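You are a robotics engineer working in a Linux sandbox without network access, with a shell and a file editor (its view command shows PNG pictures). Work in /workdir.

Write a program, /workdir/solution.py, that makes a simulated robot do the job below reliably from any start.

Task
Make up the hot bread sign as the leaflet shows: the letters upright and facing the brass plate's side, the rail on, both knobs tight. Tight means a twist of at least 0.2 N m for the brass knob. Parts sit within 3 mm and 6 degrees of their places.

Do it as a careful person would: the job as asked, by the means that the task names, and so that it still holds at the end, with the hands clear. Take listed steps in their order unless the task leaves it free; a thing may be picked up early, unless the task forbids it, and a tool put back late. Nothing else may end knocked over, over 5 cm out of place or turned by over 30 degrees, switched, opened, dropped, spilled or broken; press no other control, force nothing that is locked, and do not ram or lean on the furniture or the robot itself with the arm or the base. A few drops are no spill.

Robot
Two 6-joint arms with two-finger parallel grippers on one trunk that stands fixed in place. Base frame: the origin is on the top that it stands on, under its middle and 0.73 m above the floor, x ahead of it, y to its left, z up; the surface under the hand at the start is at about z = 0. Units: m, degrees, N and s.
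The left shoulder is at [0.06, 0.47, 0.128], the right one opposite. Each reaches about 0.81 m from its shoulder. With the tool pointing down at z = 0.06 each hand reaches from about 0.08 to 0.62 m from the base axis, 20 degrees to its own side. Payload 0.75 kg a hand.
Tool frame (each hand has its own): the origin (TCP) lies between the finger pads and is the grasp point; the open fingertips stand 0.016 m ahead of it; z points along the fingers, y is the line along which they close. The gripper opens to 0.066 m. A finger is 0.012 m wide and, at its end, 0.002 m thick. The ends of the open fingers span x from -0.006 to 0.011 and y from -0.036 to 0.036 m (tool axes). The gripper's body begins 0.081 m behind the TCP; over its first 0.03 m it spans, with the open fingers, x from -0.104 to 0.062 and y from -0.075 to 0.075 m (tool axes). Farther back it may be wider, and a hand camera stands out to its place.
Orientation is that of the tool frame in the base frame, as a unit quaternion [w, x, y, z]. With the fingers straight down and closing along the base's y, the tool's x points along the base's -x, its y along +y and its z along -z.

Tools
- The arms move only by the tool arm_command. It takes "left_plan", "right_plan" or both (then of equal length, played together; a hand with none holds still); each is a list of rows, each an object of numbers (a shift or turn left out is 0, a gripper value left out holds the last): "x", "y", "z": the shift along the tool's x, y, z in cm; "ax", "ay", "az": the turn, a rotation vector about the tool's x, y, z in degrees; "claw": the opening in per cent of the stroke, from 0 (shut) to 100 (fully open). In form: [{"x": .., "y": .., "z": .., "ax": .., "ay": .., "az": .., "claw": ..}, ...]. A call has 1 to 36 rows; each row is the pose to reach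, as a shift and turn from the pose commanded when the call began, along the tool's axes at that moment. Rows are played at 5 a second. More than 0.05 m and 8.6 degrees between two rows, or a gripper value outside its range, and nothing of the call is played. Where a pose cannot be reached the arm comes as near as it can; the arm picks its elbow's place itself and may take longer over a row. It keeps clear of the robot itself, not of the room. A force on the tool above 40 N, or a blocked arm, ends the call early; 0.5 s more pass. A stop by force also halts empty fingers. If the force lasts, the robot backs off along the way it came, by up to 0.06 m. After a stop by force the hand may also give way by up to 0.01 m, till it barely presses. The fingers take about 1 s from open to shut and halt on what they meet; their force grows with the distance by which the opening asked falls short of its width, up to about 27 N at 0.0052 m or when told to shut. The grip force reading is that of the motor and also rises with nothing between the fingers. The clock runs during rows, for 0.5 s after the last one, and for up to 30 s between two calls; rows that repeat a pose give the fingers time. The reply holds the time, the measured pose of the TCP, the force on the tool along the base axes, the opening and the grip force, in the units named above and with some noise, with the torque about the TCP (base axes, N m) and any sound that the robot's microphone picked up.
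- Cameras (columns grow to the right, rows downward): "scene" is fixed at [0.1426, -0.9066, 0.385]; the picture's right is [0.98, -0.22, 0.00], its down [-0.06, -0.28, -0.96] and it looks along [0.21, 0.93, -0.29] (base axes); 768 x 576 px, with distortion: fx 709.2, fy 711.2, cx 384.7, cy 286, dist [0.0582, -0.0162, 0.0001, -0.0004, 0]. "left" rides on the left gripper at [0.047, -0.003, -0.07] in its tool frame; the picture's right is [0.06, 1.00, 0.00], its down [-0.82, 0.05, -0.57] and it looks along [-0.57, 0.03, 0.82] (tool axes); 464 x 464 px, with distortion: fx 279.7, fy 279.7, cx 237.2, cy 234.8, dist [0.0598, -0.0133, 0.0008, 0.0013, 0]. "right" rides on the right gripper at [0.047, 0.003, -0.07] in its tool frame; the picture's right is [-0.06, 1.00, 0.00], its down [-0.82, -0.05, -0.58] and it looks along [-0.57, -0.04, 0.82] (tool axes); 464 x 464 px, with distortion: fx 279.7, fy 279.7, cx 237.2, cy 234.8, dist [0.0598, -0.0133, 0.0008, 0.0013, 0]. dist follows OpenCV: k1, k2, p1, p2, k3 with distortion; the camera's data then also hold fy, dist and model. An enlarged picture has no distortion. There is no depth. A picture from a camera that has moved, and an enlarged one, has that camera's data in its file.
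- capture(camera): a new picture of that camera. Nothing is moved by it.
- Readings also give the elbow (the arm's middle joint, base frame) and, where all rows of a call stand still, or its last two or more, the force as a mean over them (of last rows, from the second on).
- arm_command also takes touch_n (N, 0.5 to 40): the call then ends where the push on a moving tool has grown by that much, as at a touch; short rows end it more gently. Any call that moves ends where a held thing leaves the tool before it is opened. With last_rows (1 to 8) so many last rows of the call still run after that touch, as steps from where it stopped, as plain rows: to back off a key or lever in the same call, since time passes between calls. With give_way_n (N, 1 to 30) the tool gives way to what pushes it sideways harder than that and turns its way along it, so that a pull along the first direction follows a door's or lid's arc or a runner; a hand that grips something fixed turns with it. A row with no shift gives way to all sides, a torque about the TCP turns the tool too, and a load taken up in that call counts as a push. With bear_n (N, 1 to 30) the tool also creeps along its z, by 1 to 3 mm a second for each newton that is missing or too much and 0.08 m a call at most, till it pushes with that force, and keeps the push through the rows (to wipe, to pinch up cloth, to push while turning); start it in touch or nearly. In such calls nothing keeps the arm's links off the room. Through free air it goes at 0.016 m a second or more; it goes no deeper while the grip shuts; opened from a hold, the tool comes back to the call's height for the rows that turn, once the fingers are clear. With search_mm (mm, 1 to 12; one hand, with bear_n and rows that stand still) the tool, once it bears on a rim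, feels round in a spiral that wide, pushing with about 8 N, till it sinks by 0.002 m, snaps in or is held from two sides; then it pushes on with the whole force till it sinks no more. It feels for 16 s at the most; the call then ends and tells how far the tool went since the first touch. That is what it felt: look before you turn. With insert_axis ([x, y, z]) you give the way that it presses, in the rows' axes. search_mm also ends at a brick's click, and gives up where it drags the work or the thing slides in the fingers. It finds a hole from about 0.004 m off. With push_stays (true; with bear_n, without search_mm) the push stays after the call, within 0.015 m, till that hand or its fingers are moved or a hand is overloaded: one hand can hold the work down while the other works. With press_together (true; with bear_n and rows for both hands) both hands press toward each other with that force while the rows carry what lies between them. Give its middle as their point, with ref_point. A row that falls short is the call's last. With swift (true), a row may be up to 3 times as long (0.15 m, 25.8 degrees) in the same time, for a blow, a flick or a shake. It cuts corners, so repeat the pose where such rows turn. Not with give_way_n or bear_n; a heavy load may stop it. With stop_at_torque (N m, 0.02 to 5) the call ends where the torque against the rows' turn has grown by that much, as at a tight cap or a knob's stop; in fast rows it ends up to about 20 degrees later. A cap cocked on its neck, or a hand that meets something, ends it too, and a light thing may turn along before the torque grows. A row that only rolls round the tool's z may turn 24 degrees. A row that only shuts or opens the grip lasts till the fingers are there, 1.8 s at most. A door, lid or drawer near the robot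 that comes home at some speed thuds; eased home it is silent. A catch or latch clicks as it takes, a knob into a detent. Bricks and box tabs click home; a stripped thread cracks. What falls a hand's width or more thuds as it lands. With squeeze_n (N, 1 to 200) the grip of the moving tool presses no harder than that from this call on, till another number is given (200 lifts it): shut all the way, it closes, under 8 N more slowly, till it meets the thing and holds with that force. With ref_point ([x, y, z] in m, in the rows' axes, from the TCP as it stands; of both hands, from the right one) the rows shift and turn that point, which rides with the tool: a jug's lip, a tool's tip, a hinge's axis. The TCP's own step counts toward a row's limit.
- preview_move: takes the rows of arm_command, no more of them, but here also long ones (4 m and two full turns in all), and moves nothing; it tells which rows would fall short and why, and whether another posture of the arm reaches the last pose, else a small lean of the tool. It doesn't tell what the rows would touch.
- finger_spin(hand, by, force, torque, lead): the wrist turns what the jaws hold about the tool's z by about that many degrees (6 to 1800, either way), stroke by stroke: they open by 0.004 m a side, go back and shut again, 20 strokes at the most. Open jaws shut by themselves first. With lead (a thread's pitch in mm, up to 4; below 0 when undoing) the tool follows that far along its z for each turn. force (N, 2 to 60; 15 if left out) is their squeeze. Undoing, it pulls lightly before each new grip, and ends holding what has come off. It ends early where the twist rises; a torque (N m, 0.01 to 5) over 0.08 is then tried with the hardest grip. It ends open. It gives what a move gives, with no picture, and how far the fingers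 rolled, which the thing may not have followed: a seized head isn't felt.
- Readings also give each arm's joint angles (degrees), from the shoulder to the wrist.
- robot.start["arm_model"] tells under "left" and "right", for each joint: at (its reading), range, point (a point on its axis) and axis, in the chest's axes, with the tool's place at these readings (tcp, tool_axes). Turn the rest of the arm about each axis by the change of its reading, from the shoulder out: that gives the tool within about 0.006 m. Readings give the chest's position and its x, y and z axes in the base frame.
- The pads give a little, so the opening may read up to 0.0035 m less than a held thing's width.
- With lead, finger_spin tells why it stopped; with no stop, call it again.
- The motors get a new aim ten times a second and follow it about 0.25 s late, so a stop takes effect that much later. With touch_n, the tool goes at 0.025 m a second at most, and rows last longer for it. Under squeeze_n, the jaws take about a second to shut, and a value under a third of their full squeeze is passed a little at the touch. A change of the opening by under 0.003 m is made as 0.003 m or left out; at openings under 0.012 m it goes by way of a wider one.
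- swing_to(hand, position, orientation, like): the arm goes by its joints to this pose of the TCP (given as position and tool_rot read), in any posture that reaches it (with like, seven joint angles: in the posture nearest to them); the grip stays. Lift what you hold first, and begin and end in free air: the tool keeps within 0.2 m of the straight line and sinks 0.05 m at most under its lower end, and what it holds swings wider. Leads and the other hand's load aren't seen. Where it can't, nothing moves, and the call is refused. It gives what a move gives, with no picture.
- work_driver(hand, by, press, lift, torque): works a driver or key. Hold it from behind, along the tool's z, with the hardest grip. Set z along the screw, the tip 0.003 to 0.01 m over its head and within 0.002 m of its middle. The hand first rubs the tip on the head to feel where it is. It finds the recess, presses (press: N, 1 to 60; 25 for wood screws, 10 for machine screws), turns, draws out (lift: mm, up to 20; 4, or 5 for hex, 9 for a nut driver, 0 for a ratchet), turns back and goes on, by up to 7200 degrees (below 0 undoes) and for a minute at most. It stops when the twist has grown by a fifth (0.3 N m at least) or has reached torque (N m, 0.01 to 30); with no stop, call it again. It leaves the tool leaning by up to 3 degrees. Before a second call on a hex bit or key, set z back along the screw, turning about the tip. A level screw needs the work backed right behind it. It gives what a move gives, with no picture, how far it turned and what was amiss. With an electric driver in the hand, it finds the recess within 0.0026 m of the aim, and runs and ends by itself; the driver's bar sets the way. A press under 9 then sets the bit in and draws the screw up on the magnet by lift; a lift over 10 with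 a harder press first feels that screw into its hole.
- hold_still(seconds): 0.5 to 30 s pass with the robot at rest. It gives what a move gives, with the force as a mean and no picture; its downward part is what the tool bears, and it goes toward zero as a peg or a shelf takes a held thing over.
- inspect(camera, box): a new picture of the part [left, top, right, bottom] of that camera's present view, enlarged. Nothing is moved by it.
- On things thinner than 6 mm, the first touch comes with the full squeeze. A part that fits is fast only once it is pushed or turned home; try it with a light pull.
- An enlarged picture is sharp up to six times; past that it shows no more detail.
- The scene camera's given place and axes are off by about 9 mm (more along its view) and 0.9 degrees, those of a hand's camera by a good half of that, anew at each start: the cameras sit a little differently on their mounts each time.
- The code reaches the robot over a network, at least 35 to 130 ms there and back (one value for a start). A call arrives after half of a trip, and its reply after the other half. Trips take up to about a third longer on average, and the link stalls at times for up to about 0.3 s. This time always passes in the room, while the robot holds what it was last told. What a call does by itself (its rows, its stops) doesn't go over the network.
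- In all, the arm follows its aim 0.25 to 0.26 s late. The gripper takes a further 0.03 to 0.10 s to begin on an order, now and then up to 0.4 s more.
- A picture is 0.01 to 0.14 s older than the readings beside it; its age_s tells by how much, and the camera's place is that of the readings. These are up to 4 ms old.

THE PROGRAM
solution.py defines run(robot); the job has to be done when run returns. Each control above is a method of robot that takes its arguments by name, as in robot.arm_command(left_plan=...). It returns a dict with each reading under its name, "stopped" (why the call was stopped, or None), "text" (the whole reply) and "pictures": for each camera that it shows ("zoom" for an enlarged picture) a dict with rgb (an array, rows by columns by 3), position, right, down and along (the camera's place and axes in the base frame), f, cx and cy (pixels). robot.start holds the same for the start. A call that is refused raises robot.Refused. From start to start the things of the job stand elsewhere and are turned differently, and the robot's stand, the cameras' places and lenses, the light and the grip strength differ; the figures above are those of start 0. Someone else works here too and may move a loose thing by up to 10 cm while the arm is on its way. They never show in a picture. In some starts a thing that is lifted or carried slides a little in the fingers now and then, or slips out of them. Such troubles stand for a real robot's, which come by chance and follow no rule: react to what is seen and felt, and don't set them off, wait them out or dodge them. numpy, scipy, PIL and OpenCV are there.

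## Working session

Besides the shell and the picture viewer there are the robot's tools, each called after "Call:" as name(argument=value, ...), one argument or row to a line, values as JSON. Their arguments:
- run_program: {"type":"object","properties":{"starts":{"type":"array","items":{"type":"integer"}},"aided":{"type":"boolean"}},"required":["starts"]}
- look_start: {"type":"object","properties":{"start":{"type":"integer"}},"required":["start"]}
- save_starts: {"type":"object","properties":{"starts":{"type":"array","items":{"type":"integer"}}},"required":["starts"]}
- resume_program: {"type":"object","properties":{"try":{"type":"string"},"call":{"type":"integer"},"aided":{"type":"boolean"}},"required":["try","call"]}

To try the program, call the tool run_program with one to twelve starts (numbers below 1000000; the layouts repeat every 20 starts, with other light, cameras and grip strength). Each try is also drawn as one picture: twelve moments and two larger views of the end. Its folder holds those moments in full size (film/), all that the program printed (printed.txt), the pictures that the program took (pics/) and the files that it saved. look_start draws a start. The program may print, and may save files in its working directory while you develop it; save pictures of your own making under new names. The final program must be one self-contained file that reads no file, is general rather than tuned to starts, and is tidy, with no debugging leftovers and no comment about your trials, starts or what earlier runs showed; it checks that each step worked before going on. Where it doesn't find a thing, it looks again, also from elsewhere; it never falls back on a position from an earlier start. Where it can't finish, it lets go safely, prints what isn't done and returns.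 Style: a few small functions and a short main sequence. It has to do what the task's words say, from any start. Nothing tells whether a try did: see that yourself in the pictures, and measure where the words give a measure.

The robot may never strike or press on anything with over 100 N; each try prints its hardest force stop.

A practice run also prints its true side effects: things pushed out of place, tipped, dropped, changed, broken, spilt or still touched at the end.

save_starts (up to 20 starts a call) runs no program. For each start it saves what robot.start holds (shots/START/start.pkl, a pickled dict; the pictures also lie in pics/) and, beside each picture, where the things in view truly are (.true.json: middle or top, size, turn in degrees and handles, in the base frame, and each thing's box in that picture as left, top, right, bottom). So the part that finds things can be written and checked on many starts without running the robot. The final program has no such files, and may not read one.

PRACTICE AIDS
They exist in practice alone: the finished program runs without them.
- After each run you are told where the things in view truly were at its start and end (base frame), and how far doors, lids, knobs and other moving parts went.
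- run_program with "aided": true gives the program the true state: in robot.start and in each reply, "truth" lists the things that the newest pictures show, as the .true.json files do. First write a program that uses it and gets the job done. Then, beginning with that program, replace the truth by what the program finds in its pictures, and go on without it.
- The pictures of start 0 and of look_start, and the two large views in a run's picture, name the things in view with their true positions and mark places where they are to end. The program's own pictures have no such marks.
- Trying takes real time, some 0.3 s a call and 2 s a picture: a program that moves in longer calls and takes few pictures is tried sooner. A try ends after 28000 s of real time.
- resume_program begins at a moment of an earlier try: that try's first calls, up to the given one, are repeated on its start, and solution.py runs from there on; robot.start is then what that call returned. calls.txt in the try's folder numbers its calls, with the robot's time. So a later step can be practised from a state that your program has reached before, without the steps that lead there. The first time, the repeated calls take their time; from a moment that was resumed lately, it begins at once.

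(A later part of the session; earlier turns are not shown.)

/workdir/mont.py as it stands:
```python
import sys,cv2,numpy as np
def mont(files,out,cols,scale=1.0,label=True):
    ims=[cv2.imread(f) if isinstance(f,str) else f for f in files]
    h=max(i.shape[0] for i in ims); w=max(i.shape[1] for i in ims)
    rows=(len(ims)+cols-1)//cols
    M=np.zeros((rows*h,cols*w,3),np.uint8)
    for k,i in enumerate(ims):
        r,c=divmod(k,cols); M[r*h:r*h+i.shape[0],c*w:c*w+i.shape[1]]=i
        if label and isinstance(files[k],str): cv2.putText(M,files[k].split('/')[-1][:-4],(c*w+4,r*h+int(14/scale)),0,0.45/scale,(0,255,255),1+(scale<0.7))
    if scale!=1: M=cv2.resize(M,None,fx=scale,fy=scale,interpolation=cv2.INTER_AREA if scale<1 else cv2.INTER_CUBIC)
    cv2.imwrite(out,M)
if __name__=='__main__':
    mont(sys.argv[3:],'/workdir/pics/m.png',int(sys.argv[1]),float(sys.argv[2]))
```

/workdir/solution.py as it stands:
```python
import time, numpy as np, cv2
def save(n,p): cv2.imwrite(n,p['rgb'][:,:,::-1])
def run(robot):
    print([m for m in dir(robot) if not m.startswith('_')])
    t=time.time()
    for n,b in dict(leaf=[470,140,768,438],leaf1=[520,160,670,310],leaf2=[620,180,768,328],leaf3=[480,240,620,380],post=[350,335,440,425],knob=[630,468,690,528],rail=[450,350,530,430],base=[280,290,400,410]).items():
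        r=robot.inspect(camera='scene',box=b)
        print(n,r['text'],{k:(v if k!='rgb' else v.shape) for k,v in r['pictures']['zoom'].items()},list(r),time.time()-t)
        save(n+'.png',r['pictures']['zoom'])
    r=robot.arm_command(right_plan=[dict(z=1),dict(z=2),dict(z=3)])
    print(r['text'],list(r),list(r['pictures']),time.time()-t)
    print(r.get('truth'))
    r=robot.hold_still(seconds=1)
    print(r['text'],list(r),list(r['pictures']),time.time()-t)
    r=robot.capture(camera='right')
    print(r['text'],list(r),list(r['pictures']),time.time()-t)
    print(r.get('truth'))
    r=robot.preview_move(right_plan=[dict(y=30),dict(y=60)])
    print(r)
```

View /workdir/pics/ma.png

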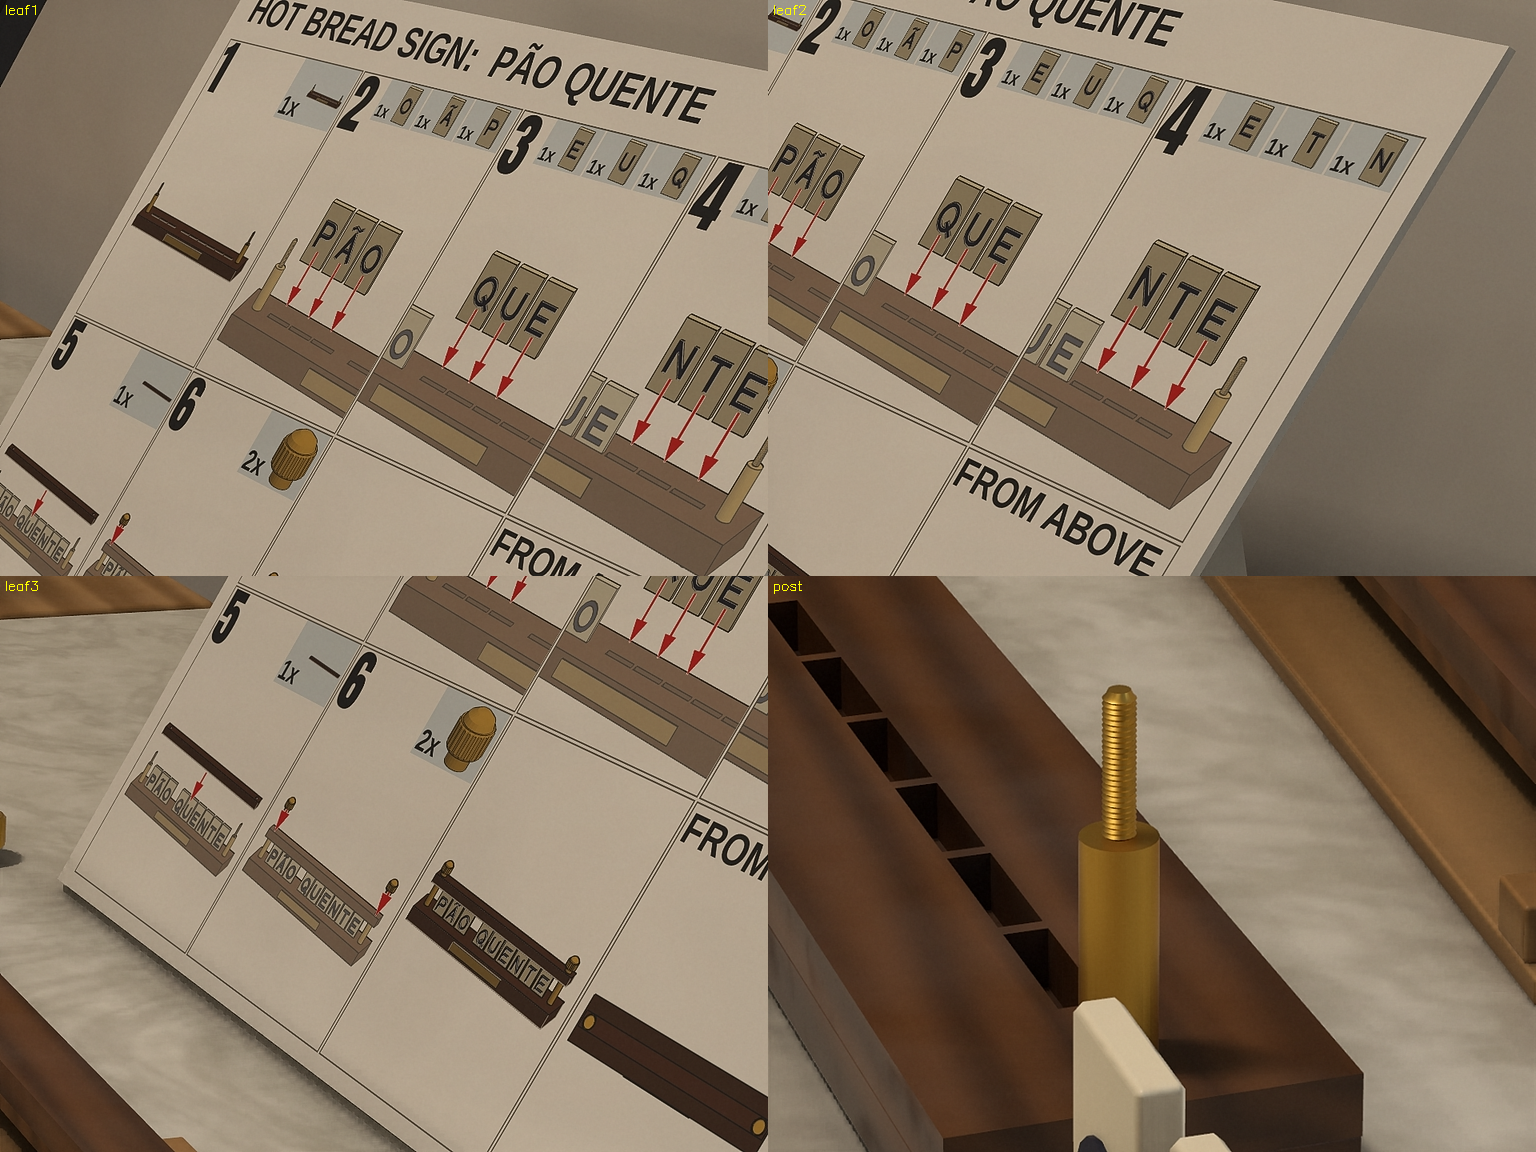

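View /workdir/pics/m.png

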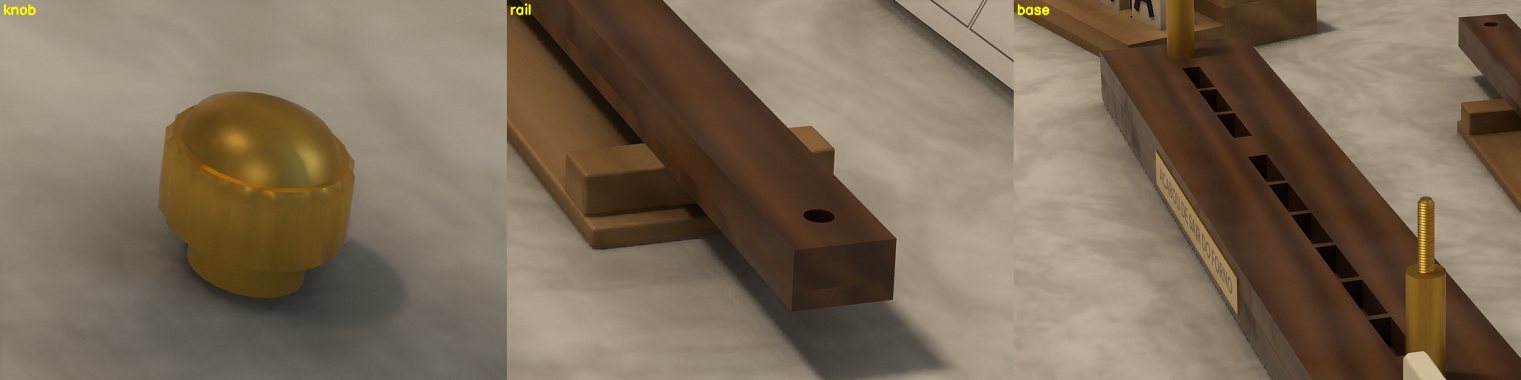

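```bash
cd /workdir; mkdir -p src; cat > src/kin.py <<'E'
import numpy as np
import cv2
from scipy.spatial.transform import Rotation

SIDE = {"left": 1, "right": -1}
UPPER, FORE, HAND = np.hypot(0.05955, 0.3), 0.3, 0.1997
CRANK = np.arctan2(0.05955, 0.3)
rad, deg, norm, inv = np.radians, np.degrees, np.linalg.norm, np.linalg.inv


def pose(p=(0, 0, 0), r=(0, 0, 0)):
    T = np.eye(4)
    r = np.asarray(r, float)
    T[:3, :3] = r if r.ndim == 2 else cv2.Rodrigues(r)[0]
    T[:3, 3] = p
    return T


def shift(x=0.0, y=0.0, z=0.0):
    return pose((x, y, z))


def turn(x=0.0, y=0.0, z=0.0):
    return pose(r=rad([x, y, z]))


def rotvec(T):
    return Rotation.from_matrix(T[:3, :3]).as_rotvec()


def chain(side, q):
    T = pose((0.06, 0.47 * SIDE[side], 0.128), (0, 0, q[0]))
    out = [T]
    for p, r in (((0, 0, 0), (0, q[1], 0)), ((0.05955, 0, 0.3), (0, q[2], 0)), ((FORE, 0, 0), (q[3], 0, 0)),
                 ((0, 0, 0), (0, q[4], 0)), ((HAND, 0, 0), (q[5], 0, 0))):
        T = T @ pose(p, r)
        out.append(T)
    return out


def forward(side, q):
    return chain(side, q)[-1] @ turn(y=90)


def inverse(side, T):
    w = T[:3, 3] - HAND * T[:3, 2] - (0.06, 0.47 * SIDE[side], 0.128)
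    d = norm(w)
    if d > UPPER + FORE - 1e-4:
        return None
    q0 = np.arctan2(w[1], w[0])
    lean = np.arctan2(np.hypot(w[0], w[1]), w[2]) - np.arccos((UPPER**2 + d * d - FORE**2) / (2 * UPPER * d))
    bend = np.arccos((d * d - UPPER**2 - FORE**2) / (2 * UPPER * FORE))
    q1, q2 = lean - CRANK, bend + CRANK - np.pi / 2
    R = (pose(r=(0, -q1 - q2, 0)) @ pose(r=(0, 0, -q0)) @ T @ turn(y=-90))[:3, :3]
    return np.array([q0, q1, q2, np.arctan2(R[1, 0], -R[2, 0]), np.arccos(np.clip(R[0, 0], -1, 1)),
                     np.arctan2(R[0, 1], R[0, 2])])


def as_read(side, q):
    s, a = -SIDE[side], deg(q)
    return [float(v) for v in (s * a[0], a[1], 0, a[2] + 90, s * a[3], a[4], s * a[5])]


def from_read(side, a):
    s = -SIDE[side]
    return rad([s * a[0], a[1], a[3] - 90, s * a[4], a[5], s * a[6]])


def read_pose(side, r):
    w, x, y, z = r[side + "_tool_rot"]
    return pose(r[side + "_position"], Rotation.from_quat([x, y, z, w]).as_matrix())


def down(x, y, z, yaw, tilt=0):
    """Tool pointing down, camera looking along yaw."""
    return shift(x, y, z) @ turn(z=yaw) @ turn(y=180 - tilt)
E
cat > src/log.py <<'E'
import pickle, time as _time
class Logged:
    def __init__(s, robot):
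        s.r = robot; s.start = robot.start; s.Refused = robot.Refused; s.n = 0
        s.f = open('log.pkl', 'wb'); s.put('start', {}, robot.start)
    def put(s, name, kw, r):
        q = dict(r); q['pictures'] = {c: {k: v for k, v in p.items() if k != 'rgb'} for c, p in r.get('pictures', {}).items()}
        pickle.dump((s.n, name, kw, q), s.f); s.f.flush()
    def note(s, name, **kw):
        pickle.dump((s.n, name, kw, {}), s.f); s.f.flush()
    def __getattr__(s, name):
        def call(**kw):
            s.n += 1
            r = getattr(s.r, name)(**kw)
            s.put(name, kw, r)
            return r
        return call
E
cat > util.py <<'E'
import pickle,glob,cv2,numpy as np
np.set_printoptions(precision=2,suppress=True,linewidth=200)
def load(d):
    out=[]
    with open(d+'/log.pkl','rb') as f:
        while True:
            try: out.append(pickle.load(f))
            except EOFError: break
    return out
def pic(d,e):
    n,name,kw,r=e
    c=list(r['pictures'])[0]
    p=dict(r['pictures'][c]); p['rgb']=cv2.imread(f'{d}/pics/{n:03d}_{c}.png')[:,:,::-1].copy()
    return p
E
cat > src/e1.py <<'E'
def swing(robot, side, T):
    x, y, z, w = Rotation.from_matrix(T[:3, :3]).as_quat()
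    r = robot.swing_to(hand=side, position=T[:3, 3].tolist(), orientation=[w, x, y, z], like=as_read(side, inverse(side, T)))
    robot.note('cmd', side=side, T=T)
    return r
def rows(A, Ts):
    out = []
    for T in Ts:
        D = inv(A) @ T
        out.append(dict(zip(("x", "y", "z", "ax", "ay", "az"), map(float, [*(D[:3, 3] * 100), *deg(rotvec(D))]))))
    return out
def line(A, B, step=0.03, ang=7):
    D = inv(A) @ B; r = rotvec(D)
    n = int(max(norm(D[:3, 3]) / step, deg(norm(r)) / ang)) + 1
    return [A @ pose(D[:3, 3] * k / n, r * k / n) for k in range(1, n + 1)]
def run(robot):
    robot = Logged(robot)
    rng = np.random.default_rng(0)
    for side in ('right', 'left'):
        s = SIDE[side]
        C = down(0.3, 0.3 * s, 0.22, -90 * s)
        r = swing(robot, side, C); print(r['text'])
        robot.capture(camera=side)
        for k in range(22):
            while True:
                y = s * rng.uniform(-0.05, 0.28)
                T = down(0.29 - 0.1 * y + rng.uniform(-0.03, 0.03), y, rng.uniform(0.13, 0.22), -90 * s + rng.uniform(-50, 50) * (k % 2), rng.uniform(-15, 20)) @ turn(x=rng.uniform(-10, 10))
                if k in (0, 1): T = down(0.29 - 0.005 * s, s * 0.05, 0.13 - 0.06 * k, -90 * s + 6)
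                if k == 2: T = down(0.29 - 0.005 * s, s * 0.05, 0.14, -90 * s + 6)
                q = inverse(side, T)
                if q is not None and q[2] > rad(-60): break
            r = robot.arm_command(**{side + '_plan': rows(C, line(C, T) + [T, T])})
            C = T; robot.note('cmd', side=side, T=T)
            if r['stopped']: print(r['text'])
            robot.hold_still(seconds=0.5)
            robot.capture(camera=side)
        swing(robot, side, down(0.3, 0.45 * s, 0.25, 0))
E
cat src/kin.py src/log.py src/e1.py > solution.py
```

```text
(no output)
```

Call:
run_program(
  starts=[0],
)

```text
start 0: the program ran to its end; ended at 159 s after 138 calls; force stops 0; side effects: none; picture: runs/004_start0/film.png
truly, at the start (base frame, m): sign base middle [0.291, 0.0, 0.048], turned -84.0 degrees; letter e tile middle [0.231, 0.373, 0.035], turned -67.0 degrees; letter q tile middle [0.249, 0.33, 0.035], turned -67.0 degrees; letter t tile middle [0.286, 0.396, 0.055], turned -67.0 degrees; letter n tile middle [0.304, 0.354, 0.055], turned -67.0 degrees; letter u tile middle [0.227, -0.301, 0.035], turned -85.0 degrees; letter p tile middle [0.231, -0.347, 0.035], turned -85.0 degrees; letter o tile middle [0.287, -0.296, 0.055], turned -85.0 degrees; letter e tile middle [0.29, -0.342, 0.055], turned -85.0 degrees; accented letter a tile middle [0.294, -0.388, 0.055], turned -85.0 degrees; sign rail middle [0.438, -0.003, 0.026], turned -89.0 degrees; brass knob middle [0.512, 0.215, 0.013], turned -165.0 degrees; brass knob middle [0.52, -0.387, 0.013], turned -123.0 degrees; letter r tile middle [0.234, -0.393, 0.035], turned -85.0 degrees; letter block middle [0.261, -0.345, 0.018], turned -85.0 degrees; letter f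 tile middle [0.322, 0.312, 0.055], turned -67.0 degrees
truly, at the end (base frame, m): sign base middle [0.291, 0.0, 0.048], turned -84.0 degrees; letter e tile middle [0.231, 0.373, 0.035], turned -67.0 degrees; letter q tile middle [0.249, 0.33, 0.035], turned -67.0 degrees; letter t tile middle [0.286, 0.396, 0.055], turned -67.0 degrees; letter n tile middle [0.304, 0.354, 0.055], turned -67.0 degrees; letter u tile middle [0.227, -0.301, 0.035], turned -85.0 degrees; letter p tile middle [0.231, -0.347, 0.035], turned -85.0 degrees; letter o tile middle [0.287, -0.296, 0.055], turned -85.0 degrees; letter e tile middle [0.29, -0.342, 0.055], turned -85.0 degrees; accented letter a tile middle [0.294, -0.388, 0.055], turned -85.0 degrees; sign rail middle [0.438, -0.003, 0.026], turned -89.0 degrees; brass knob middle [0.512, 0.215, 0.013], turned -165.0 degrees; brass knob middle [0.52, -0.387, 0.013], turned -123.0 degrees; letter r tile middle [0.234, -0.393, 0.035], turned -85.0 degrees; letter f tile middle [0.322, 0.312, 0.055], turned -67.0 degrees; letter block middle [0.277, 0.342, 0.018], turned -67.0 degrees
t: 1.8
left_position: [0.3976, 0.607, 0.2105]
left_tool_rot: [-0.017, 0.0, 1.0, -0.007]
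left_force: [4.2, 1.7, 3.4]
left_wrist_torque: [-0.01, 0.23, 0.0]
left_width: 0.0661
left_grasp_force: 0.1
left_joint angles: [-22.1, 2.4, 0.0, 90.5, 0.0, 89.3, -22.0]
left_elbow: [0.1267, 0.4969, 0.425]
right_position: [0.3016, -0.2995, 0.2141]
right_tool_rot: [-0.01, -0.703, 0.711, 0.002]
right_force: [10.5, 6.3, 6.1]
right_wrist_torque: [-0.15, 0.37, -0.04]
right_width: 0.0661
right_grasp_force: 0.2
right_joint angles: [35.2, -11.1, 0.0, 105.0, 0.1, 87.4, -54.2]
right_elbow: [0.06, -0.4701, 0.4341]
chest position: [-0.0001, 0.0001, 0.128]
chest axes: [[1.0, 0.0, 0.0], [0.0, 1.0, 0.0], [0.0, 0.0, 1.0]]
t: 80.2
left_position: [0.3022, 0.2993, 0.2125]
left_tool_rot: [-0.013, 0.705, 0.71, -0.002]
left_force: [10.5, -6.7, 4.4]
left_wrist_torque: [0.09, 0.19, 0.05]
left_width: 0.0661
left_grasp_force: 0.1
left_joint angles: [35.2, -10.7, 0.0, 104.9, -0.1, 87.5, -54.4]
left_elbow: [0.0621, 0.4691, 0.4341]
right_position: [0.3006, -0.4489, 0.2398]
right_tool_rot: [-0.017, -0.002, 1.0, 0.0]
right_force: [1.2, 2.0, -9.3]
right_wrist_torque: [0.14, -0.42, 0.02]
right_width: 0.0661
right_grasp_force: 0.0
right_joint angles: [4.9, -20.8, 0.0, 109.0, 0.2, 93.9, 4.7]
right_elbow: [0.0089, -0.4739, 0.43]
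chest position: [-0.0001, 0.0001, 0.128]
chest axes: [[1.0, 0.0, 0.0], [0.0, 1.0, 0.0], [0.0, 0.0, 1.0]]
```

```bash
cd /workdir; d=$(ls -d runs/* | tail -1); echo $d; ls $d/pics | grep png | tr '\n' ' '; cat > a1.py <<'E'
import sys; sys.path.insert(0,'src')
from kin import *; from util import *
L=load(sys.argv[1])
last=None
for i,(n,name,kw,r) in enumerate(L):
    if name=='cmd':
        side=kw['side'];T=kw['T']; r0=L[i-1][3]
        r1=L[i+1][3] if i+1<len(L) and L[i+1][1]=='hold_still' else r0
        M=read_pose(side,r1); q=inverse(side,M); qc=inverse(side,T)
        print(n,side[0],deg(qc).round(0),'q-qc',deg(q-qc),'chk',np.abs(deg(q-from_read(side,r1[side+'_joint angles']))).max().round(2),'dp',((M-T)[:3,3]*1000).round(1),'creep',((M-read_pose(side,r0))[:3,3]*1000).round(1))
E
python3 a1.py $d
```

```text
runs/004_start0
000_left.png 000_right.png 000_scene.png 002_right.png 006_right.png 009_right.png 013_right.png 016_right.png 020_right.png 023_right.png 027_right.png 030_right.png 034_right.png 037_right.png 041_right.png 044_right.png 048_right.png 051_right.png 055_right.png 058_right.png 062_right.png 066_right.png 069_right.png 073_right.png 076_right.png 080_right.png 083_left.png 087_left.png 090_left.png 094_left.png 097_left.png 101_left.png 105_left.png 108_left.png 112_left.png 115_left.png 119_left.png 122_left.png 126_left.png 129_left.png 133_left.png 136_left.png 140_left.png 143_left.png 147_left.png 150_left.png 153_left.png 157_left.png 160_left.png 1 r [ 35. -12.  15.   0.  87. -55.] q-qc [-0.13  1.13  0.02  0.04  0.02  0.52] chk 0.07 dp [ 1.6  0.5 -5.9] creep [0. 0. 0.]
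3 r [ 61.  26. -18.   0.  82. -35.] q-qc [-0.04  0.09  1.01 -0.04 -0.27  0.29] chk 0.1 dp [-1.2 -3.2 -6. ] creep [0.1 0.  0. ]
6 r [ 61.  29. -11.   0.  72. -35.] q-qc [-0.02  0.15 -0.01 -0.04  0.22 -0.01] chk 0.15 dp [-0.2 -0.9 -1.2] creep [ 0.  -0.1 -0.2]
9 r [ 61.  26. -19.   0.  84. -35.] q-qc [-0.04  2.42  1.1   0.01 -0.35 -0.13] chk 0.12 dp [ -1.4  -3.2 -25.9] creep [0.  0.  0.1]
12 r [63. 20. -9. -5. 71. 12.] q-qc [-0.18  2.63 -0.09  0.06  0.09 -0.19] chk 0.14 dp [  1.   -0.8 -21.5] creep [0. 0. 0.]
15 r [ 51.   1.   1.   3.  79. -39.] q-qc [ 0.16  2.23 -0.11 -0.15 -0.27  0.29] chk 0.09 dp [  2.4   4.  -14.7] creep [-0.1  0.   0. ]
18 r [ 48.   7.   8.   5.  77. -65.] q-qc [ 0.22  0.2  -0.22 -0.03  0.23  0.13] chk 0.13 dp [-0.9  1.1 -0.3] creep [0. 0. 0.]
21 r [ 51.  16. -19.   6.  91. -39.] q-qc [-0.19  0.13  0.84 -0.12 -0.13 -0.26] chk 0.05 dp [ 0.2 -2.8 -5.5] creep [0. 0. 0.]
24 r [ 58.   9.   2.  -8.  80. -70.] q-qc [-0.08  2.45 -0.45  0.14  0.56  0.24] chk 0.06 dp [  0.8   1.  -14.8] creep [-0.3  0.  -0.2]
27 r [ 58.  36. -47.  16.  92. -32.] q-qc [-0.21  0.02  1.22  0.11 -0.18 -0.49] chk 0.14 dp [ 0.3 -2.7 -6.8] creep [0. 0. 0.]
30 r [ 63.  30. -31.  -1. 103. -57.] q-qc [-0.2   2.74 -0.22  0.1  -0.07  0.05] chk 0.09 dp [  2.3   1.6 -21.2] creep [0.1 0.  0. ]
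33 r [ 63.  20. -10.  -5.  82. -27.] q-qc [-0.22  2.51 -0.22  0.15  0.41 -0.43] chk 0.07 dp [  0.8  -1.  -18.4] creep [-0.1  0.   0. ]
36 r [ 64.  31. -32. -10.  86.  14.] q-qc [-0.14  0.19  0.94  0.25 -0.32 -0.04] chk 0.06 dp [-0.5 -2.1 -7. ] creep [0. 0. 0.]
39 r [ 57.  13.  -6.  -5.  72. -32.] q-qc [ 0.23  2.57 -0.28 -0.23  0.39  0.43] chk 0.04 dp [ -0.    1.9 -19.2] creep [0. 0. 0.]
42 r [ 40. -10.  17.  -1.  76. -50.] q-qc [ 0.42  1.89 -0.08 -0.34 -0.34  0.56] chk 0.11 dp [  2.    3.4 -10.3] creep [0. 0. 0.]
45 r [ 61.  26. -29. -10. 100. -31.] q-qc [-0.09  0.14  1.09  0.37 -0.19  0.02] chk 0.15 dp [-1.8 -2.1 -6.6] creep [0.  0.  0.1]
48 r [  26.   -2.   24.   23.   64. -109.] q-qc [ 0.37  1.81 -0.11 -0.25 -0.01  0.34] chk 0.06 dp [ -0.7   1.3 -10.7] creep [0. 0. 0.]
51 r [ 46.   1.  14.  -6.  69. -42.] q-qc [-0.19 -0.05  0.78  0.28 -0.16 -0.19] chk 0.13 dp [-2.1 -2.6 -4. ] creep [0. 0. 0.]
54 r [ 63.  34. -42.   6.  84.  19.] q-qc [-0.01  0.49  0.41 -0.17  0.23  0.07] chk 0.14 dp [-0.1 -1.6 -7.5] creep [-0.3  0.2  0.1]
57 r [ 38.  -0.   5.  17.  84. -55.] q-qc [ 0.32  1.95 -0.02 -0.17 -0.36  0.45] chk 0.12 dp [  2.    3.4 -12.5] creep [-0.1  0.   0. ]
60 r [ 60.  30. -40.   1. 109. -36.] q-qc [-0.26  0.48  0.53  0.06 -0.21 -0.32] chk 0.08 dp [ 1.7 -0.9 -6.4] creep [0. 0. 0.]
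63 r [ 42.  -6.  24.   4.  68. -50.] q-qc [ 0.02  1.89 -0.31  0.07  0.46 -0.17] chk 0.06 dp [-0.1  0.5 -9.3] creep [0. 0. 0.]
66 r [ 41.  -6.  22.   8.  62. -43.] q-qc [ 0.04  1.52  0.79 -0.07  0.39 -0.17] chk 0.18 dp [ -3.6  -3.  -14.2] creep [0. 0. 0.]
69 r [  5. -22.  18.  -0.  94.   5.] q-qc [ 0.16  1.33  0.96  0.38 -0.48 -0.39] chk 0.18 dp [  1.1   2.1 -10.6] creep [0. 0. 0.]
70 l [-35. -12.  15.  -0.  87.  55.] q-qc [ 0.12  1.48 -0.02  0.02  0.05 -0.29] chk 0.14 dp [ 2.2 -0.7 -7.5] creep [0. 0. 0.]
72 l [-62.  25. -16.  -0.  81.  22.] q-qc [ 0.09  0.25  0.77 -0.09 -0.08  0.1 ] chk 0.09 dp [-1.1  2.9 -6. ] creep [0. 0. 0.]
75 l [-62.  28.  -9.  -0.  71.  22.] q-qc [ 0.04  0.33 -0.05  0.02  0.34  0.04] chk 0.05 dp [-0.2  1.3 -2.5] creep [ 0.   0.  -0.1]
78 l [-62.  25. -18.  -0.  83.  22.] q-qc [-0.05  2.49  0.66 -0.   -0.1   0.03] chk 0.09 dp [ -1.5   2.  -24. ] creep [0.  0.  0.2]
81 l [-50. -16.  21.   2.  84.  84.] q-qc [-0.27  1.65 -0.2   0.03 -0.06 -0.52] chk 0.11 dp [ 1.1 -3.3 -6.9] creep [0. 0. 0.]
84 l [-54.  22. -24.  -3. 101.  35.] q-qc [ 0.11  0.02  1.18  0.11 -0.58  0.28] chk 0.09 dp [-0.1  2.2 -6. ] creep [0. 0. 0.]
87 l [-52.  -5.  19.   6.  81. -12.] q-qc [-0.06  1.71  0.12 -0.17  0.05  0.25] chk 0.07 dp [-0.7 -0.6 -9.8] creep [0.1 0.  0. ]
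90 l [-35. -11.  21. -18.  74.  60.] q-qc [-0.19  1.29  0.55  0.35 -0.16 -0.41] chk 0.09 dp [ -0.6   0.6 -10.4] creep [0. 0. 0.]
93 l [-53. -15.  34.   3.  60.  18.] q-qc [ 0.02  1.28 -0.05  0.07  0.28 -0.09] chk 0.07 dp [-0.   0.6 -6.7] creep [0. 0. 0.]
96 l [-59.  26. -28.   4.  99.  31.] q-qc [ 0.22  0.11  1.09 -0.22 -0.53 -0.14] chk 0.09 dp [-0.1  2.1 -6.4] creep [0. 0. 0.]
99 l [-61.  19. -22.   0. 109.  21.] q-qc [-0.05  2.38 -0.31  0.23 -0.09  0.28] chk 0.09 dp [  2.6  -3.9 -15.4] creep [0. 0. 0.]
102 l [-42. -19.  33.  -2.  65.  48.] q-qc [-0.11  1.27  0.02  0.11  0.21 -0.17] chk 0.18 dp [-0.3 -0.  -6.6] creep [ 0.   0.  -0.1]
105 l [-54.  10. -11.  -3.  95.  78.] q-qc [ 0.15 -0.19  1.37 -0.1  -0.6  -0.01] chk 0.14 dp [-1.2  2.8 -5.6] creep [-0.1 -0.1  0. ]
108 l [-67.  43. -47.   7. 105.  25.] q-qc [ 0.1   0.86 -0.06 -0.08  0.3   0.25] chk 0.07 dp [ 0.3  1.  -7.3] creep [ 0.  -0.2 -0.2]
111 l [-51. -21.  26.   4.  67.  10.] q-qc [ 0.11  1.47 -0.1  -0.16  0.25  0.29] chk 0.04 dp [ 1.1 -1.2 -7.6] creep [0. 0. 0.]
114 l [-69.  38. -53.   6. 100.  22.] q-qc [ 0.   -0.29  2.01  0.03 -0.92 -0.3 ] chk 0.34 dp [-0.4  1.5 -7.8] creep [0. 0. 0.]
117 l [-52.   1.   5.  -6.  85.  42.] q-qc [-0.09  1.88  0.03  0.16  0.12 -0.05] chk 0.03 dp [  0.9  -1.1 -12. ] creep [0. 0. 0.]
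120 l [-61.  46. -56. -10. 103.  28.] q-qc [ 0.02  0.32  0.86  0.39 -0.24  0.27] chk 0.06 dp [ 0.6  1.8 -7.6] creep [0. 0. 0.]
123 l [-57.  28. -34.  -9.  86.  35.] q-qc [-0.09  2.53  0.01  0.26  0.16 -0.14] chk 0.17 dp [  1.2  -1.8 -23.6] creep [ 0.   0.  -0.1]
126 l [-54.   7.   9.   4.  73.  35.] q-qc [-0.07  1.88  0.05 -0.2   0.28  0.29] chk 0.14 dp [ -1.6   0.3 -13. ] creep [0. 0. 0.]
129 l [-34. -21.  34. -11.  63.  66.] q-qc [-0.29  1.14  0.06  0.31  0.17 -0.43] chk 0.19 dp [-0.5 -0.3 -6.4] creep [ 0.   0.1 -0.1]
132 l [-49.  -7.  14.  -4.  70.  41.] q-qc [ 0.02 -0.1   0.85  0.11 -0.17  0.16] chk 0.06 dp [-1.6  2.6 -4.3] creep [0. 0. 0.]
135 l [-64.  13.  -7.   5.  75.  64.] q-qc [ 0.1   0.3   0.65 -0.05 -0.07 -0.22] chk 0.13 dp [-0.4  2.2 -6.1] creep [0. 0. 0.]
138 l [ -5. -22.  18.   0.  94.  -5.] q-qc [ 0.08  1.41 -0.15 -0.08 -0.23  0.53] chk 0.13 dp [ 4.2 -0.3 -5.2] creep [0. 0. 0.]
```

```bash
cd /workdir; d=runs/004_start0/pics; python3 mont.py 3 1 $d/002_right.png $d/006_right.png $d/009_right.png $d/083_left.png $d/087_left.png $d/090_left.png
```

```text
(no output)
```

View /workdir/pics/m.png

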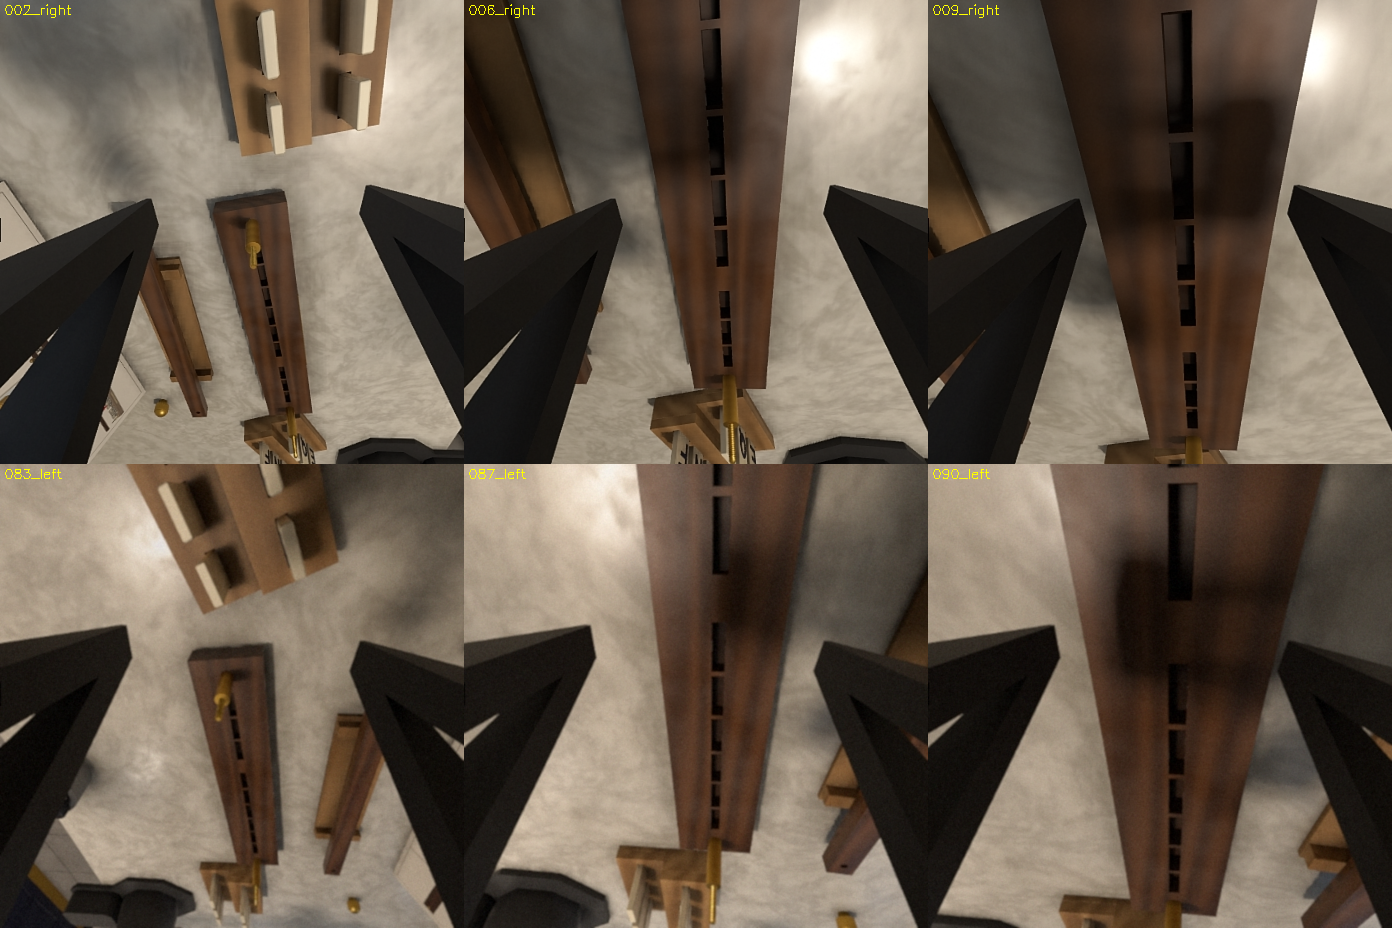

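```bash
cd /workdir; cat > a2.py <<'E'
import sys,json; sys.path.insert(0,'src')
from kin import *; from util import *
d='runs/003_start0/pics/'
def ray(n,u,v):
    j=json.load(open(d+f'{n:03d}_zoom.json')); return [(u-j['cx'])/j['f'],(v-j['cy'])/j['f']]
B=lambda u,v: ray(8,(u-1014)/0.66,v/0.66)
P=lambda u,v: ray(5,u-768,v-576)
img=np.array([P(946,1137),P(1363,1073),B(1102,54),B(1251,45)])
obj=np.array([[.212,-.038],[.212,.038],[-.212,-.038],[-.212,.038]])
H=cv2.getPerspectiveTransform(img.astype('f4'),obj.astype('f4'))
def m(p): return cv2.perspectiveTransform(np.array([[p]]),H)[0,0]*1000
for p in [(1003,936),(1046,929),(998,930),(1042,924),(947,858),(989,852),(943,852),(984,846),(895,787),(936,783),(847,722),(886,718),(803,660),(840,657),(1060,1006)]: print(p,m(P(*p)))
for p in [(1182,69),(1199,67),(1233,138),(1251,135),(1248,157),(1266,154)]: print(p,m(B(*p)))
j=json.load(open(d+'005_zoom.json')); C=pose(j['position'],np.array([j['right'],j['down'],j['along']]).T)
T=inv(C)@shift(.291,0,.028)@turn(z=-84)
ok,r,t=cv2.solvePnP(np.c_[obj,np.zeros(4)],img,np.eye(3),None,rotvec(T),T[:3,3].copy(),True)
T=inv(pose(t.ravel(),r.ravel())); print(T)
def onplane(p,ax,val):
    v=T[:3,:3]@[*p,1]; return (T[:3,3]+v*(val-T[ax,3])/v[ax])*1000
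for n,p in dict(tip=(1119,688),sh=(1119,836),thr=(1119,700)).items(): print(n,onplane(P(*p),1,0),onplane(P(*p),0,.19))
for p in [(1078,836),(1160,836),(1102,760),(1137,760),(1109,688),(1130,688)]: print(onplane(P(*p),0,.19))
print(onplane(B(1103,100),0,-.212))
for p in [(1156,152),(1157,186),(1237,278),(1238,319)]: print('plate',onplane(B(*p),1,-.0385))
E
python3 a2.py
```

```text
(1003, 936) [137.47  -5.22]
(1046, 929) [136.87   3.33]
(998, 930) [134.62  -5.31]
(1042, 924) [134.49   3.3 ]
(947, 858) [99.61 -4.86]
(989, 852) [99.16  3.7 ]
(943, 852) [96.59 -4.78]
(984, 846) [96.06  3.63]
(895, 787) [62.38 -4.71]
(936, 783) [62.65  3.69]
(847, 722) [25.75 -4.63]
(886, 718) [25.73  3.67]
(803, 660) [-11.61  -4.19]
(840, 657) [-11.32   3.83]
(1060, 1006) [169.44  -4.36]
(1182, 69) [-179.4    -5.05]
(1199, 67) [-180.83    3.76]
(1233, 138) [-73.45  -5.17]
(1251, 135) [-75.48   3.68]
(1248, 157) [-47.2   -4.79]
(1266, 154) [-49.02   3.86]
[[ 0.31  0.26 -0.91  0.88]
 [ 0.95 -0.08  0.3  -0.24]
 [ 0.01 -0.96 -0.27  0.35]
 [ 0.    0.    0.    1.  ]]
tip [188.74  -0.    67.28] [190.    -0.43  67.79]
sh [189.75   0.    40.36] [190.    -0.09  40.47]
thr [188.82   0.    65.11] [190.   -0.4  65.6]
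[190.    -7.54  41.39]
[190.     7.42  39.54]
[190.    -3.34  54.93]
[190.     3.01  54.18]
[190.    -2.24  68.  ]
[190.     1.56  67.57]
[-212.    -39.27  -23.76]
plate [-83.94 -38.5   -7.34]
plate [-83.37 -38.5  -23.82]
plate [ 70.   -38.5   -6.63]
plate [ 70.87 -38.5  -23.97]
```

```bash
cd /workdir; cat > src/vis0.py <<'E'
from kin import *
class View:
    def __init__(self, pic):
        self.rgb = pic["rgb"].astype(np.float32)
        self.f = np.array([pic["f"], pic.get("fy", pic["f"])])
        self.c = np.array([pic["cx"], pic["cy"]])
        self.dist = pic.get("dist", np.zeros(5))
        axes = np.array([pic["right"], pic["down"], pic["along"]]).T
        self.read = pose(pic["position"], Rotation.from_matrix(axes).as_matrix())
        self.free = np.ones(self.rgb.shape[:2], np.uint8)

    def project(self, P):
        z = np.maximum(P[..., 2], 1e-3)
        x, y = P[..., 0] / z, P[..., 1] / z
        r = np.minimum(x * x + y * y, 2.0)
        k1, k2, p1, p2, k3 = self.dist
        g = 1 + r * (k1 + r * (k2 + r * k3))
        return np.stack([x * g + 2 * p1 * x * y + p2 * (r + 2 * x * x),
                         y * g + 2 * p2 * x * y + p1 * (r + 2 * y * y)], -1) * self.f + self.c

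    def sample(self, image, px):
        px = np.clip(px, -9, 9999).astype(np.float32)
        flat = px.reshape(-1, px.shape[-2], 2)
        out = cv2.remap(image, flat, None, cv2.INTER_LINEAR, borderMode=cv2.BORDER_REPLICATE)
        return out.reshape(px.shape[:-1] + image.shape[2:])

    def shows(self, px):
        h, w = self.free.shape
        inside = (px > 3).all(-1) & (px < (w - 4, h - 4)).all(-1)
        return inside & (self.sample(self.free, px) > 0)

def apply(T, P):
    return np.asarray(P) @ T[:3, :3].T + T[:3, 3]

def seg(a, b, out, pol, step=0.003, trim=0.001):
    a, b = np.array(a, float), np.array(b, float)
    L = norm(b - a); d = (b - a) / L
    s = np.linspace(trim, L - trim, max(2, int(L / step)))
    return np.hstack([a + s[:, None] * d, np.tile([*d, *out, pol], (len(s), 1))])

def box_edges(lo, hi, eye, pol, step=0.004, inner=True):
    out = []; E = np.eye(3); lim = np.array([lo, hi], float)
    for k in range(3):
        i, j = (k + 1) % 3, (k + 2) % 3
        for a in (0, 1):
            for b in (0, 1):
                va, vb = (eye[i] - lim[a, i]) * (2 * a - 1) > 0, (eye[j] - lim[b, j]) * (2 * b - 1) > 0
                p = E[i] * lim[a, i] + E[j] * lim[b, j]
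                if va != vb or (va and inner):
                    out.append(seg(p + E[k] * lo[k], p + E[k] * hi[k], E[i] * (2 * a - 1) + E[j] * (2 * b - 1), pol * (va != vb), step))
    return out

def cyl_edges(c, r, z0, z1, eye, pol, step=0.003):
    v = eye[:2] - c; a0 = np.arctan2(v[1], v[0]); out = []
    if norm(v) > 1.5 * r:
        for s in (-1, 1):
            a = a0 + s * np.arccos(r / norm(v)); n = np.array([np.cos(a), np.sin(a)])
            out.append(seg((*(c + r * n), z0), (*(c + r * n), z1), (*n, 0), pol, step))
    return out

def hidden(P, eye, lo, hi):
    d = eye - P; d[np.abs(d) < 1e-9] = 1e-9
    a, b = (lo - P) / d, (hi - P) / d
    near, far = np.minimum(a, b).max(1), np.maximum(a, b).min(1)
    return (near < far) & (near > 1e-4) & (near < 1)

def match(view, T, E, reach):
    px = view.project(apply(T, E[:, :3]))
    t = view.project(apply(T, E[:, :3] + 1e-4 * E[:, 3:6])) - px
    t /= norm(t, axis=1, keepdims=True) + 1e-12
    n = np.stack([-t[:, 1], t[:, 0]], 1)
    o = view.project(apply(T, E[:, :3] + 1e-4 * E[:, 6:9])) - px
    n *= np.where((n * o).sum(1) < 0, -1, 1)[:, None]
    s = np.arange(-reach - 2, reach + 2.1, 0.5)
    line = px[:, None] + s[None, :, None] * n[:, None]
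    v = sum(view.sample(view.rgb, line + k * t[:, None]) for k in (-1, 0, 1)).mean(2) / 3
    g = (v[:, 3:-1] + v[:, 4:] - v[:, 1:-3] - v[:, :-4]) / 3
    g = np.where(E[:, 9:10] == 0, np.abs(g), g * E[:, 9:10])
    rel = g / (v[:, 2:-2] + 12); s = s[2:-2]
    peak = np.zeros_like(g, bool); peak[:, 1:-1] = (g[:, 1:-1] >= g[:, :-2]) & (g[:, 1:-1] > g[:, 2:])
    score = peak * np.minimum(rel, 0.25) * np.exp(-0.5 * (s / reach) ** 2)
    k = score.argmax(1).clip(1, len(s) - 2); i = np.arange(len(k))
    a, b, c = g[i, k - 1], g[i, k], g[i, k + 1]
    off = s[k] + 0.5 * np.clip(0.5 * (c - a) / (2 * b - a - c + 1e-6), -1, 1)
    w = np.clip((score[i, k] - 0.02) / 0.06, 0, 1)
    return px + off[:, None] * n, n, w

def fit(view, T, model, sigma, reaches=(12, 8, 5, 3, 2)):
    T0, x = T, np.zeros(6)
    for reach in reaches:
        E = model(inv(T)[:3, 3])
        P = apply(T, E[:, :3]); E = E[(P[:, 2] > 0.02) & view.shows(view.project(P))]
        if len(E) < 10: return T, 0, None
        hit, n, w0 = match(view, T, E, reach)
        res = lambda x: ((view.project(apply(pose(x[:3], x[3:]) @ T0, E[:, :3])) - hit) * n).sum(1)
        r = res(x); J = np.stack([(res(x + d) - r) / 1e-5 for d in np.eye(6) * 1e-5], 1)
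        dx = np.zeros(6)
        for c in (1, 0.5, 0.3, 0.25, 0.25):
            w = w0 / (1 + ((r + J @ dx) / (c * reach)) ** 2) ** 2
            H = (J.T * w) @ J
            dx = -np.linalg.solve(H + np.diag(1 / sigma ** 2), J.T @ (w * r) + x / sigma ** 2)
        x = x + dx; T = pose(x[:3], x[3:]) @ T0
    return T, float((w0 * (np.abs(res(x)) < 1)).mean()), H

def draw(view, T, E, img=None, k=2, col=(0, 255, 0)):
    if img is None: img = cv2.resize((255*(view.rgb[:, :, ::-1]/255)**0.7).astype(np.uint8), None, fx=k, fy=k, interpolation=cv2.INTER_CUBIC)
    P = apply(T, E[:, :3]); px = view.project(P); px = px[(P[:, 2] > 0.02) & view.shows(px)]
    for u, v in (px + 0.5) * k - 0.5: cv2.circle(img, (int(round(u)), int(round(v))), 0 if k<2 else 1, col, -1)
    return img
E
cat > a3.py <<'E'
import sys,json; sys.path.insert(0,'src')
from vis0 import *; from util import *; from mont import mont
G=dict(L=.212,W=.038,H=.028,pitch=.0365,gap=.019,sl=.0335,sw=.009,sy=0,sx=0,px=.19,pr=.007,ph=.04,tr=.003,th=.068)
def slots(G): return [G['sx']+(i-4)*G['pitch']+G['gap']/2*(1 if i>2 else -1) for i in range(9)]
def model(eye,G=G,cull=True):
    g=type('g',(),G)
    E=box_edges((-g.L,-g.W,-g.H),(g.L,g.W,0),eye,1,step=0.00613,inner=False)
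    for x in slots(G):
        for s in(-1,1):
            E.append(seg((x-g.sl/2,g.sy+s*g.sw/2,0),(x+g.sl/2,g.sy+s*g.sw/2,0),(0,s,0),1,.0045,.002))
            E.append(seg((x+s*g.sl/2,g.sy-g.sw/2,0),(x+s*g.sl/2,g.sy+g.sw/2,0),(s,0,0),1,.0026,.002))
    E=np.vstack(E)
    if cull:
      for s in(-1,1):
        E=E[~hidden(E[:,:3],eye,np.array([s*.19-.009,-.009,0]),np.array([s*.19+.009,.009,.072]))]
    return E
def mask(v):
    dark=(v.rgb.max(2)<60)&(v.rgb[...,0]-v.rgb[...,2]<0.25*v.rgb[...,0]+3)
    dark=cv2.morphologyEx(dark.astype('u1'),cv2.MORPH_OPEN,np.ones((15,15)))
    v.free=1-cv2.dilate(dark,np.ones((13,13)))
def search(v,T0):
    c=[]
    for a in np.arange(-8,8.1,2):
        for b in np.arange(-6,6.1,3):
            T,s,H=fit(v,turn(x=a,y=b)@T0,model,np.array([.003]*3+[.03]*3),(10,5,3)); c.append((s,T))
    T=max(c,key=lambda e:e[0])[1]
    return fit(v,T,model,np.array([.01]*3+[.1]*3),(5,3,3,2,2))
if __name__=='__main__':
    d=sys.argv[1]; L=[e for e in load(d) if e[1]=='capture']; F=sorted(glob.glob(d+'/pics/*.png'))[3:]
    B=shift(.291,0,.028)@turn(z=-84); out=[];ims=[]
    for e,f in zip(L,F):
        side=e[2]['camera']; p=dict(e[3]['pictures'][side]); p['rgb']=cv2.imread(f)[:,:,::-1]; v=View(p); mask(v)
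        T,s,H=search(v,inv(v.read)@B); C=B@inv(T)
        print(e[0],side[0],round(s,2),(C-v.read)[:3,3]*1000,deg(rotvec(C@inv(v.read))))
        out.append((e[0],side,v,T,s,H)); ims.append(draw(v,T,model(inv(T)[:3,3])))
    pickle.dump(out,open('fit004.pkl','wb')); mont([ims[1],ims[26]],'pics/m.png',2,.8)
E
time python3 a3.py runs/004_start0
```

```text
2 r 0.85 [ 3.18  4.31 -6.56] [-0.74 -3.14 -1.32]
5 r 0.85 [ 0.83  5.02 -7.  ] [ 0.37 -3.37 -1.08]
8 r 0.87 [ 2.15  5.5  -6.88] [ 0.38 -2.99 -0.7 ]
11 r 0.84 [ 0.7   4.65 -6.96] [ 0.31 -3.42 -1.05]
14 r 0.99 [ 4.66  1.53 -4.39] [ 0.47 -1.62 -0.65]
17 r 0.87 [ 2.    4.2  -6.38] [ 0.09 -3.03 -1.34]
20 r 0.81 [-3.6   3.98 -2.46] [-0.36 -5.02 -0.88]
23 r 0.8 [-2.53  5.03 -3.25] [-0.56 -3.96 -1.61]
26 r 0.89 [ 1.38  7.1  -3.99] [ 0.46 -3.27 -0.73]
29 r 0.75 [-0.35  9.15 -7.54] [-0.71 -2.27 -2.1 ]
32 r 0.88 [ 0.09  6.33 -6.8 ] [ 0.08 -3.27 -1.43]
35 r 0.92 [ 2.33  4.2  -6.46] [ 0.48 -3.39 -0.78]
38 r 0.92 [-0.72  5.82 -6.45] [-0.33 -3.78 -1.41]
41 r 0.79 [ 1.72  5.22 -4.81] [ 0.57 -3.39 -0.87]
44 r 0.76 [ 11.08   7.4  -14.29] [ 0.31 -0.64 -1.22]
47 r 0.82 [ 1.72  3.47 -5.26] [ 0.43 -3.48 -1.28]
50 r 0.76 [-1.98  5.25  2.62] [-0.78 -4.16 -0.72]
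53 r 0.79 [ 4.41  4.89 -4.18] [ 0.06 -3.08 -0.6 ]
56 r 0.92 [-1.45  2.24 -9.88] [ 0.07 -2.87 -1.97]
59 r 0.77 [  5.23   6.77 -10.07] [-1.04 -1.34 -1.54]
62 r 0.83 [-0.57  6.04 -5.48] [-0.28 -3.35 -1.91]
65 r 0.94 [ 5.36  2.16 -6.1 ] [-0.35 -2.54 -0.7 ]
68 r 0.95 [ 5.5   2.21 -6.09] [-0.35 -2.27 -0.79]
71 l 0.69 [ 4.61 -2.8  -5.82] [-1.86  3.4  -4.67]
74 l 0.79 [ 2.95  1.08 -6.44] [-1.12  2.77 -4.27]
77 l 0.76 [ 3.6   0.37 -5.43] [-0.74  2.57 -3.92]
80 l 0.77 [ 2.58  1.07 -5.59] [-0.98  2.65 -4.26]
83 l 0.42 [ -2.72 -13.29 -21.21] [ 0.69  4.09 -4.62]
86 l 0.69 [  9.29   4.8  -13.74] [-3.16  5.66 -4.43]
89 l 0.59 [ 8.17  1.09 -4.78] [-0.89  4.49 -3.54]
92 l 0.71 [ 6.02 -4.57 -4.66] [-2.86  2.43 -4.37]
95 l 0.88 [ 1.19 -3.87 -8.  ] [-0.25  1.16 -3.72]
98 l 0.73 [ 5.73  2.02 -8.42] [-1.37  4.53 -4.49]
101 l 0.85 [ 5.17  4.01 -8.33] [-1.9   4.94 -4.43]
104 l 0.73 [  5.6   -5.96 -23.5 ] [-3.35  4.46 -3.58]
107 l 0.39 [  8.14   7.39 -11.35] [-1.04  6.33 -5.05]
110 l 0.83 [ 5.35  3.32 -6.81] [-0.66  4.19 -4.54]
113 l 0.86 [ 1.51 -3.45 -7.33] [-0.09  0.88 -4.22]
116 l 0.94 [ 7.76  2.85 -3.98] [-0.15  3.27 -5.21]
119 l 0.78 [ 1.78 -1.6  -6.61] [-2.04  3.3  -4.5 ]
122 l 0.74 [ 2.51  1.46 -3.61] [-2.07  2.39 -5.16]
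125 l 0.77 [ 4.56 -1.35  0.01] [-1.12  1.88 -5.17]
128 l 0.77 [ 5.9  -0.68 -8.69] [-1.15  4.48 -3.8 ]
131 l 0.74 [ 6.37 -6.93 -4.55] [-1.51  2.5  -4.24]
134 l 0.74 [ 2.88 -2.94 -3.29] [-0.73  1.76 -4.5 ]
137 l 0.57 [-0.9   0.67 -8.92] [-0.14  2.54 -4.22]
real	0m16.799s
user	0m16.439s
sys	0m0.572s
```

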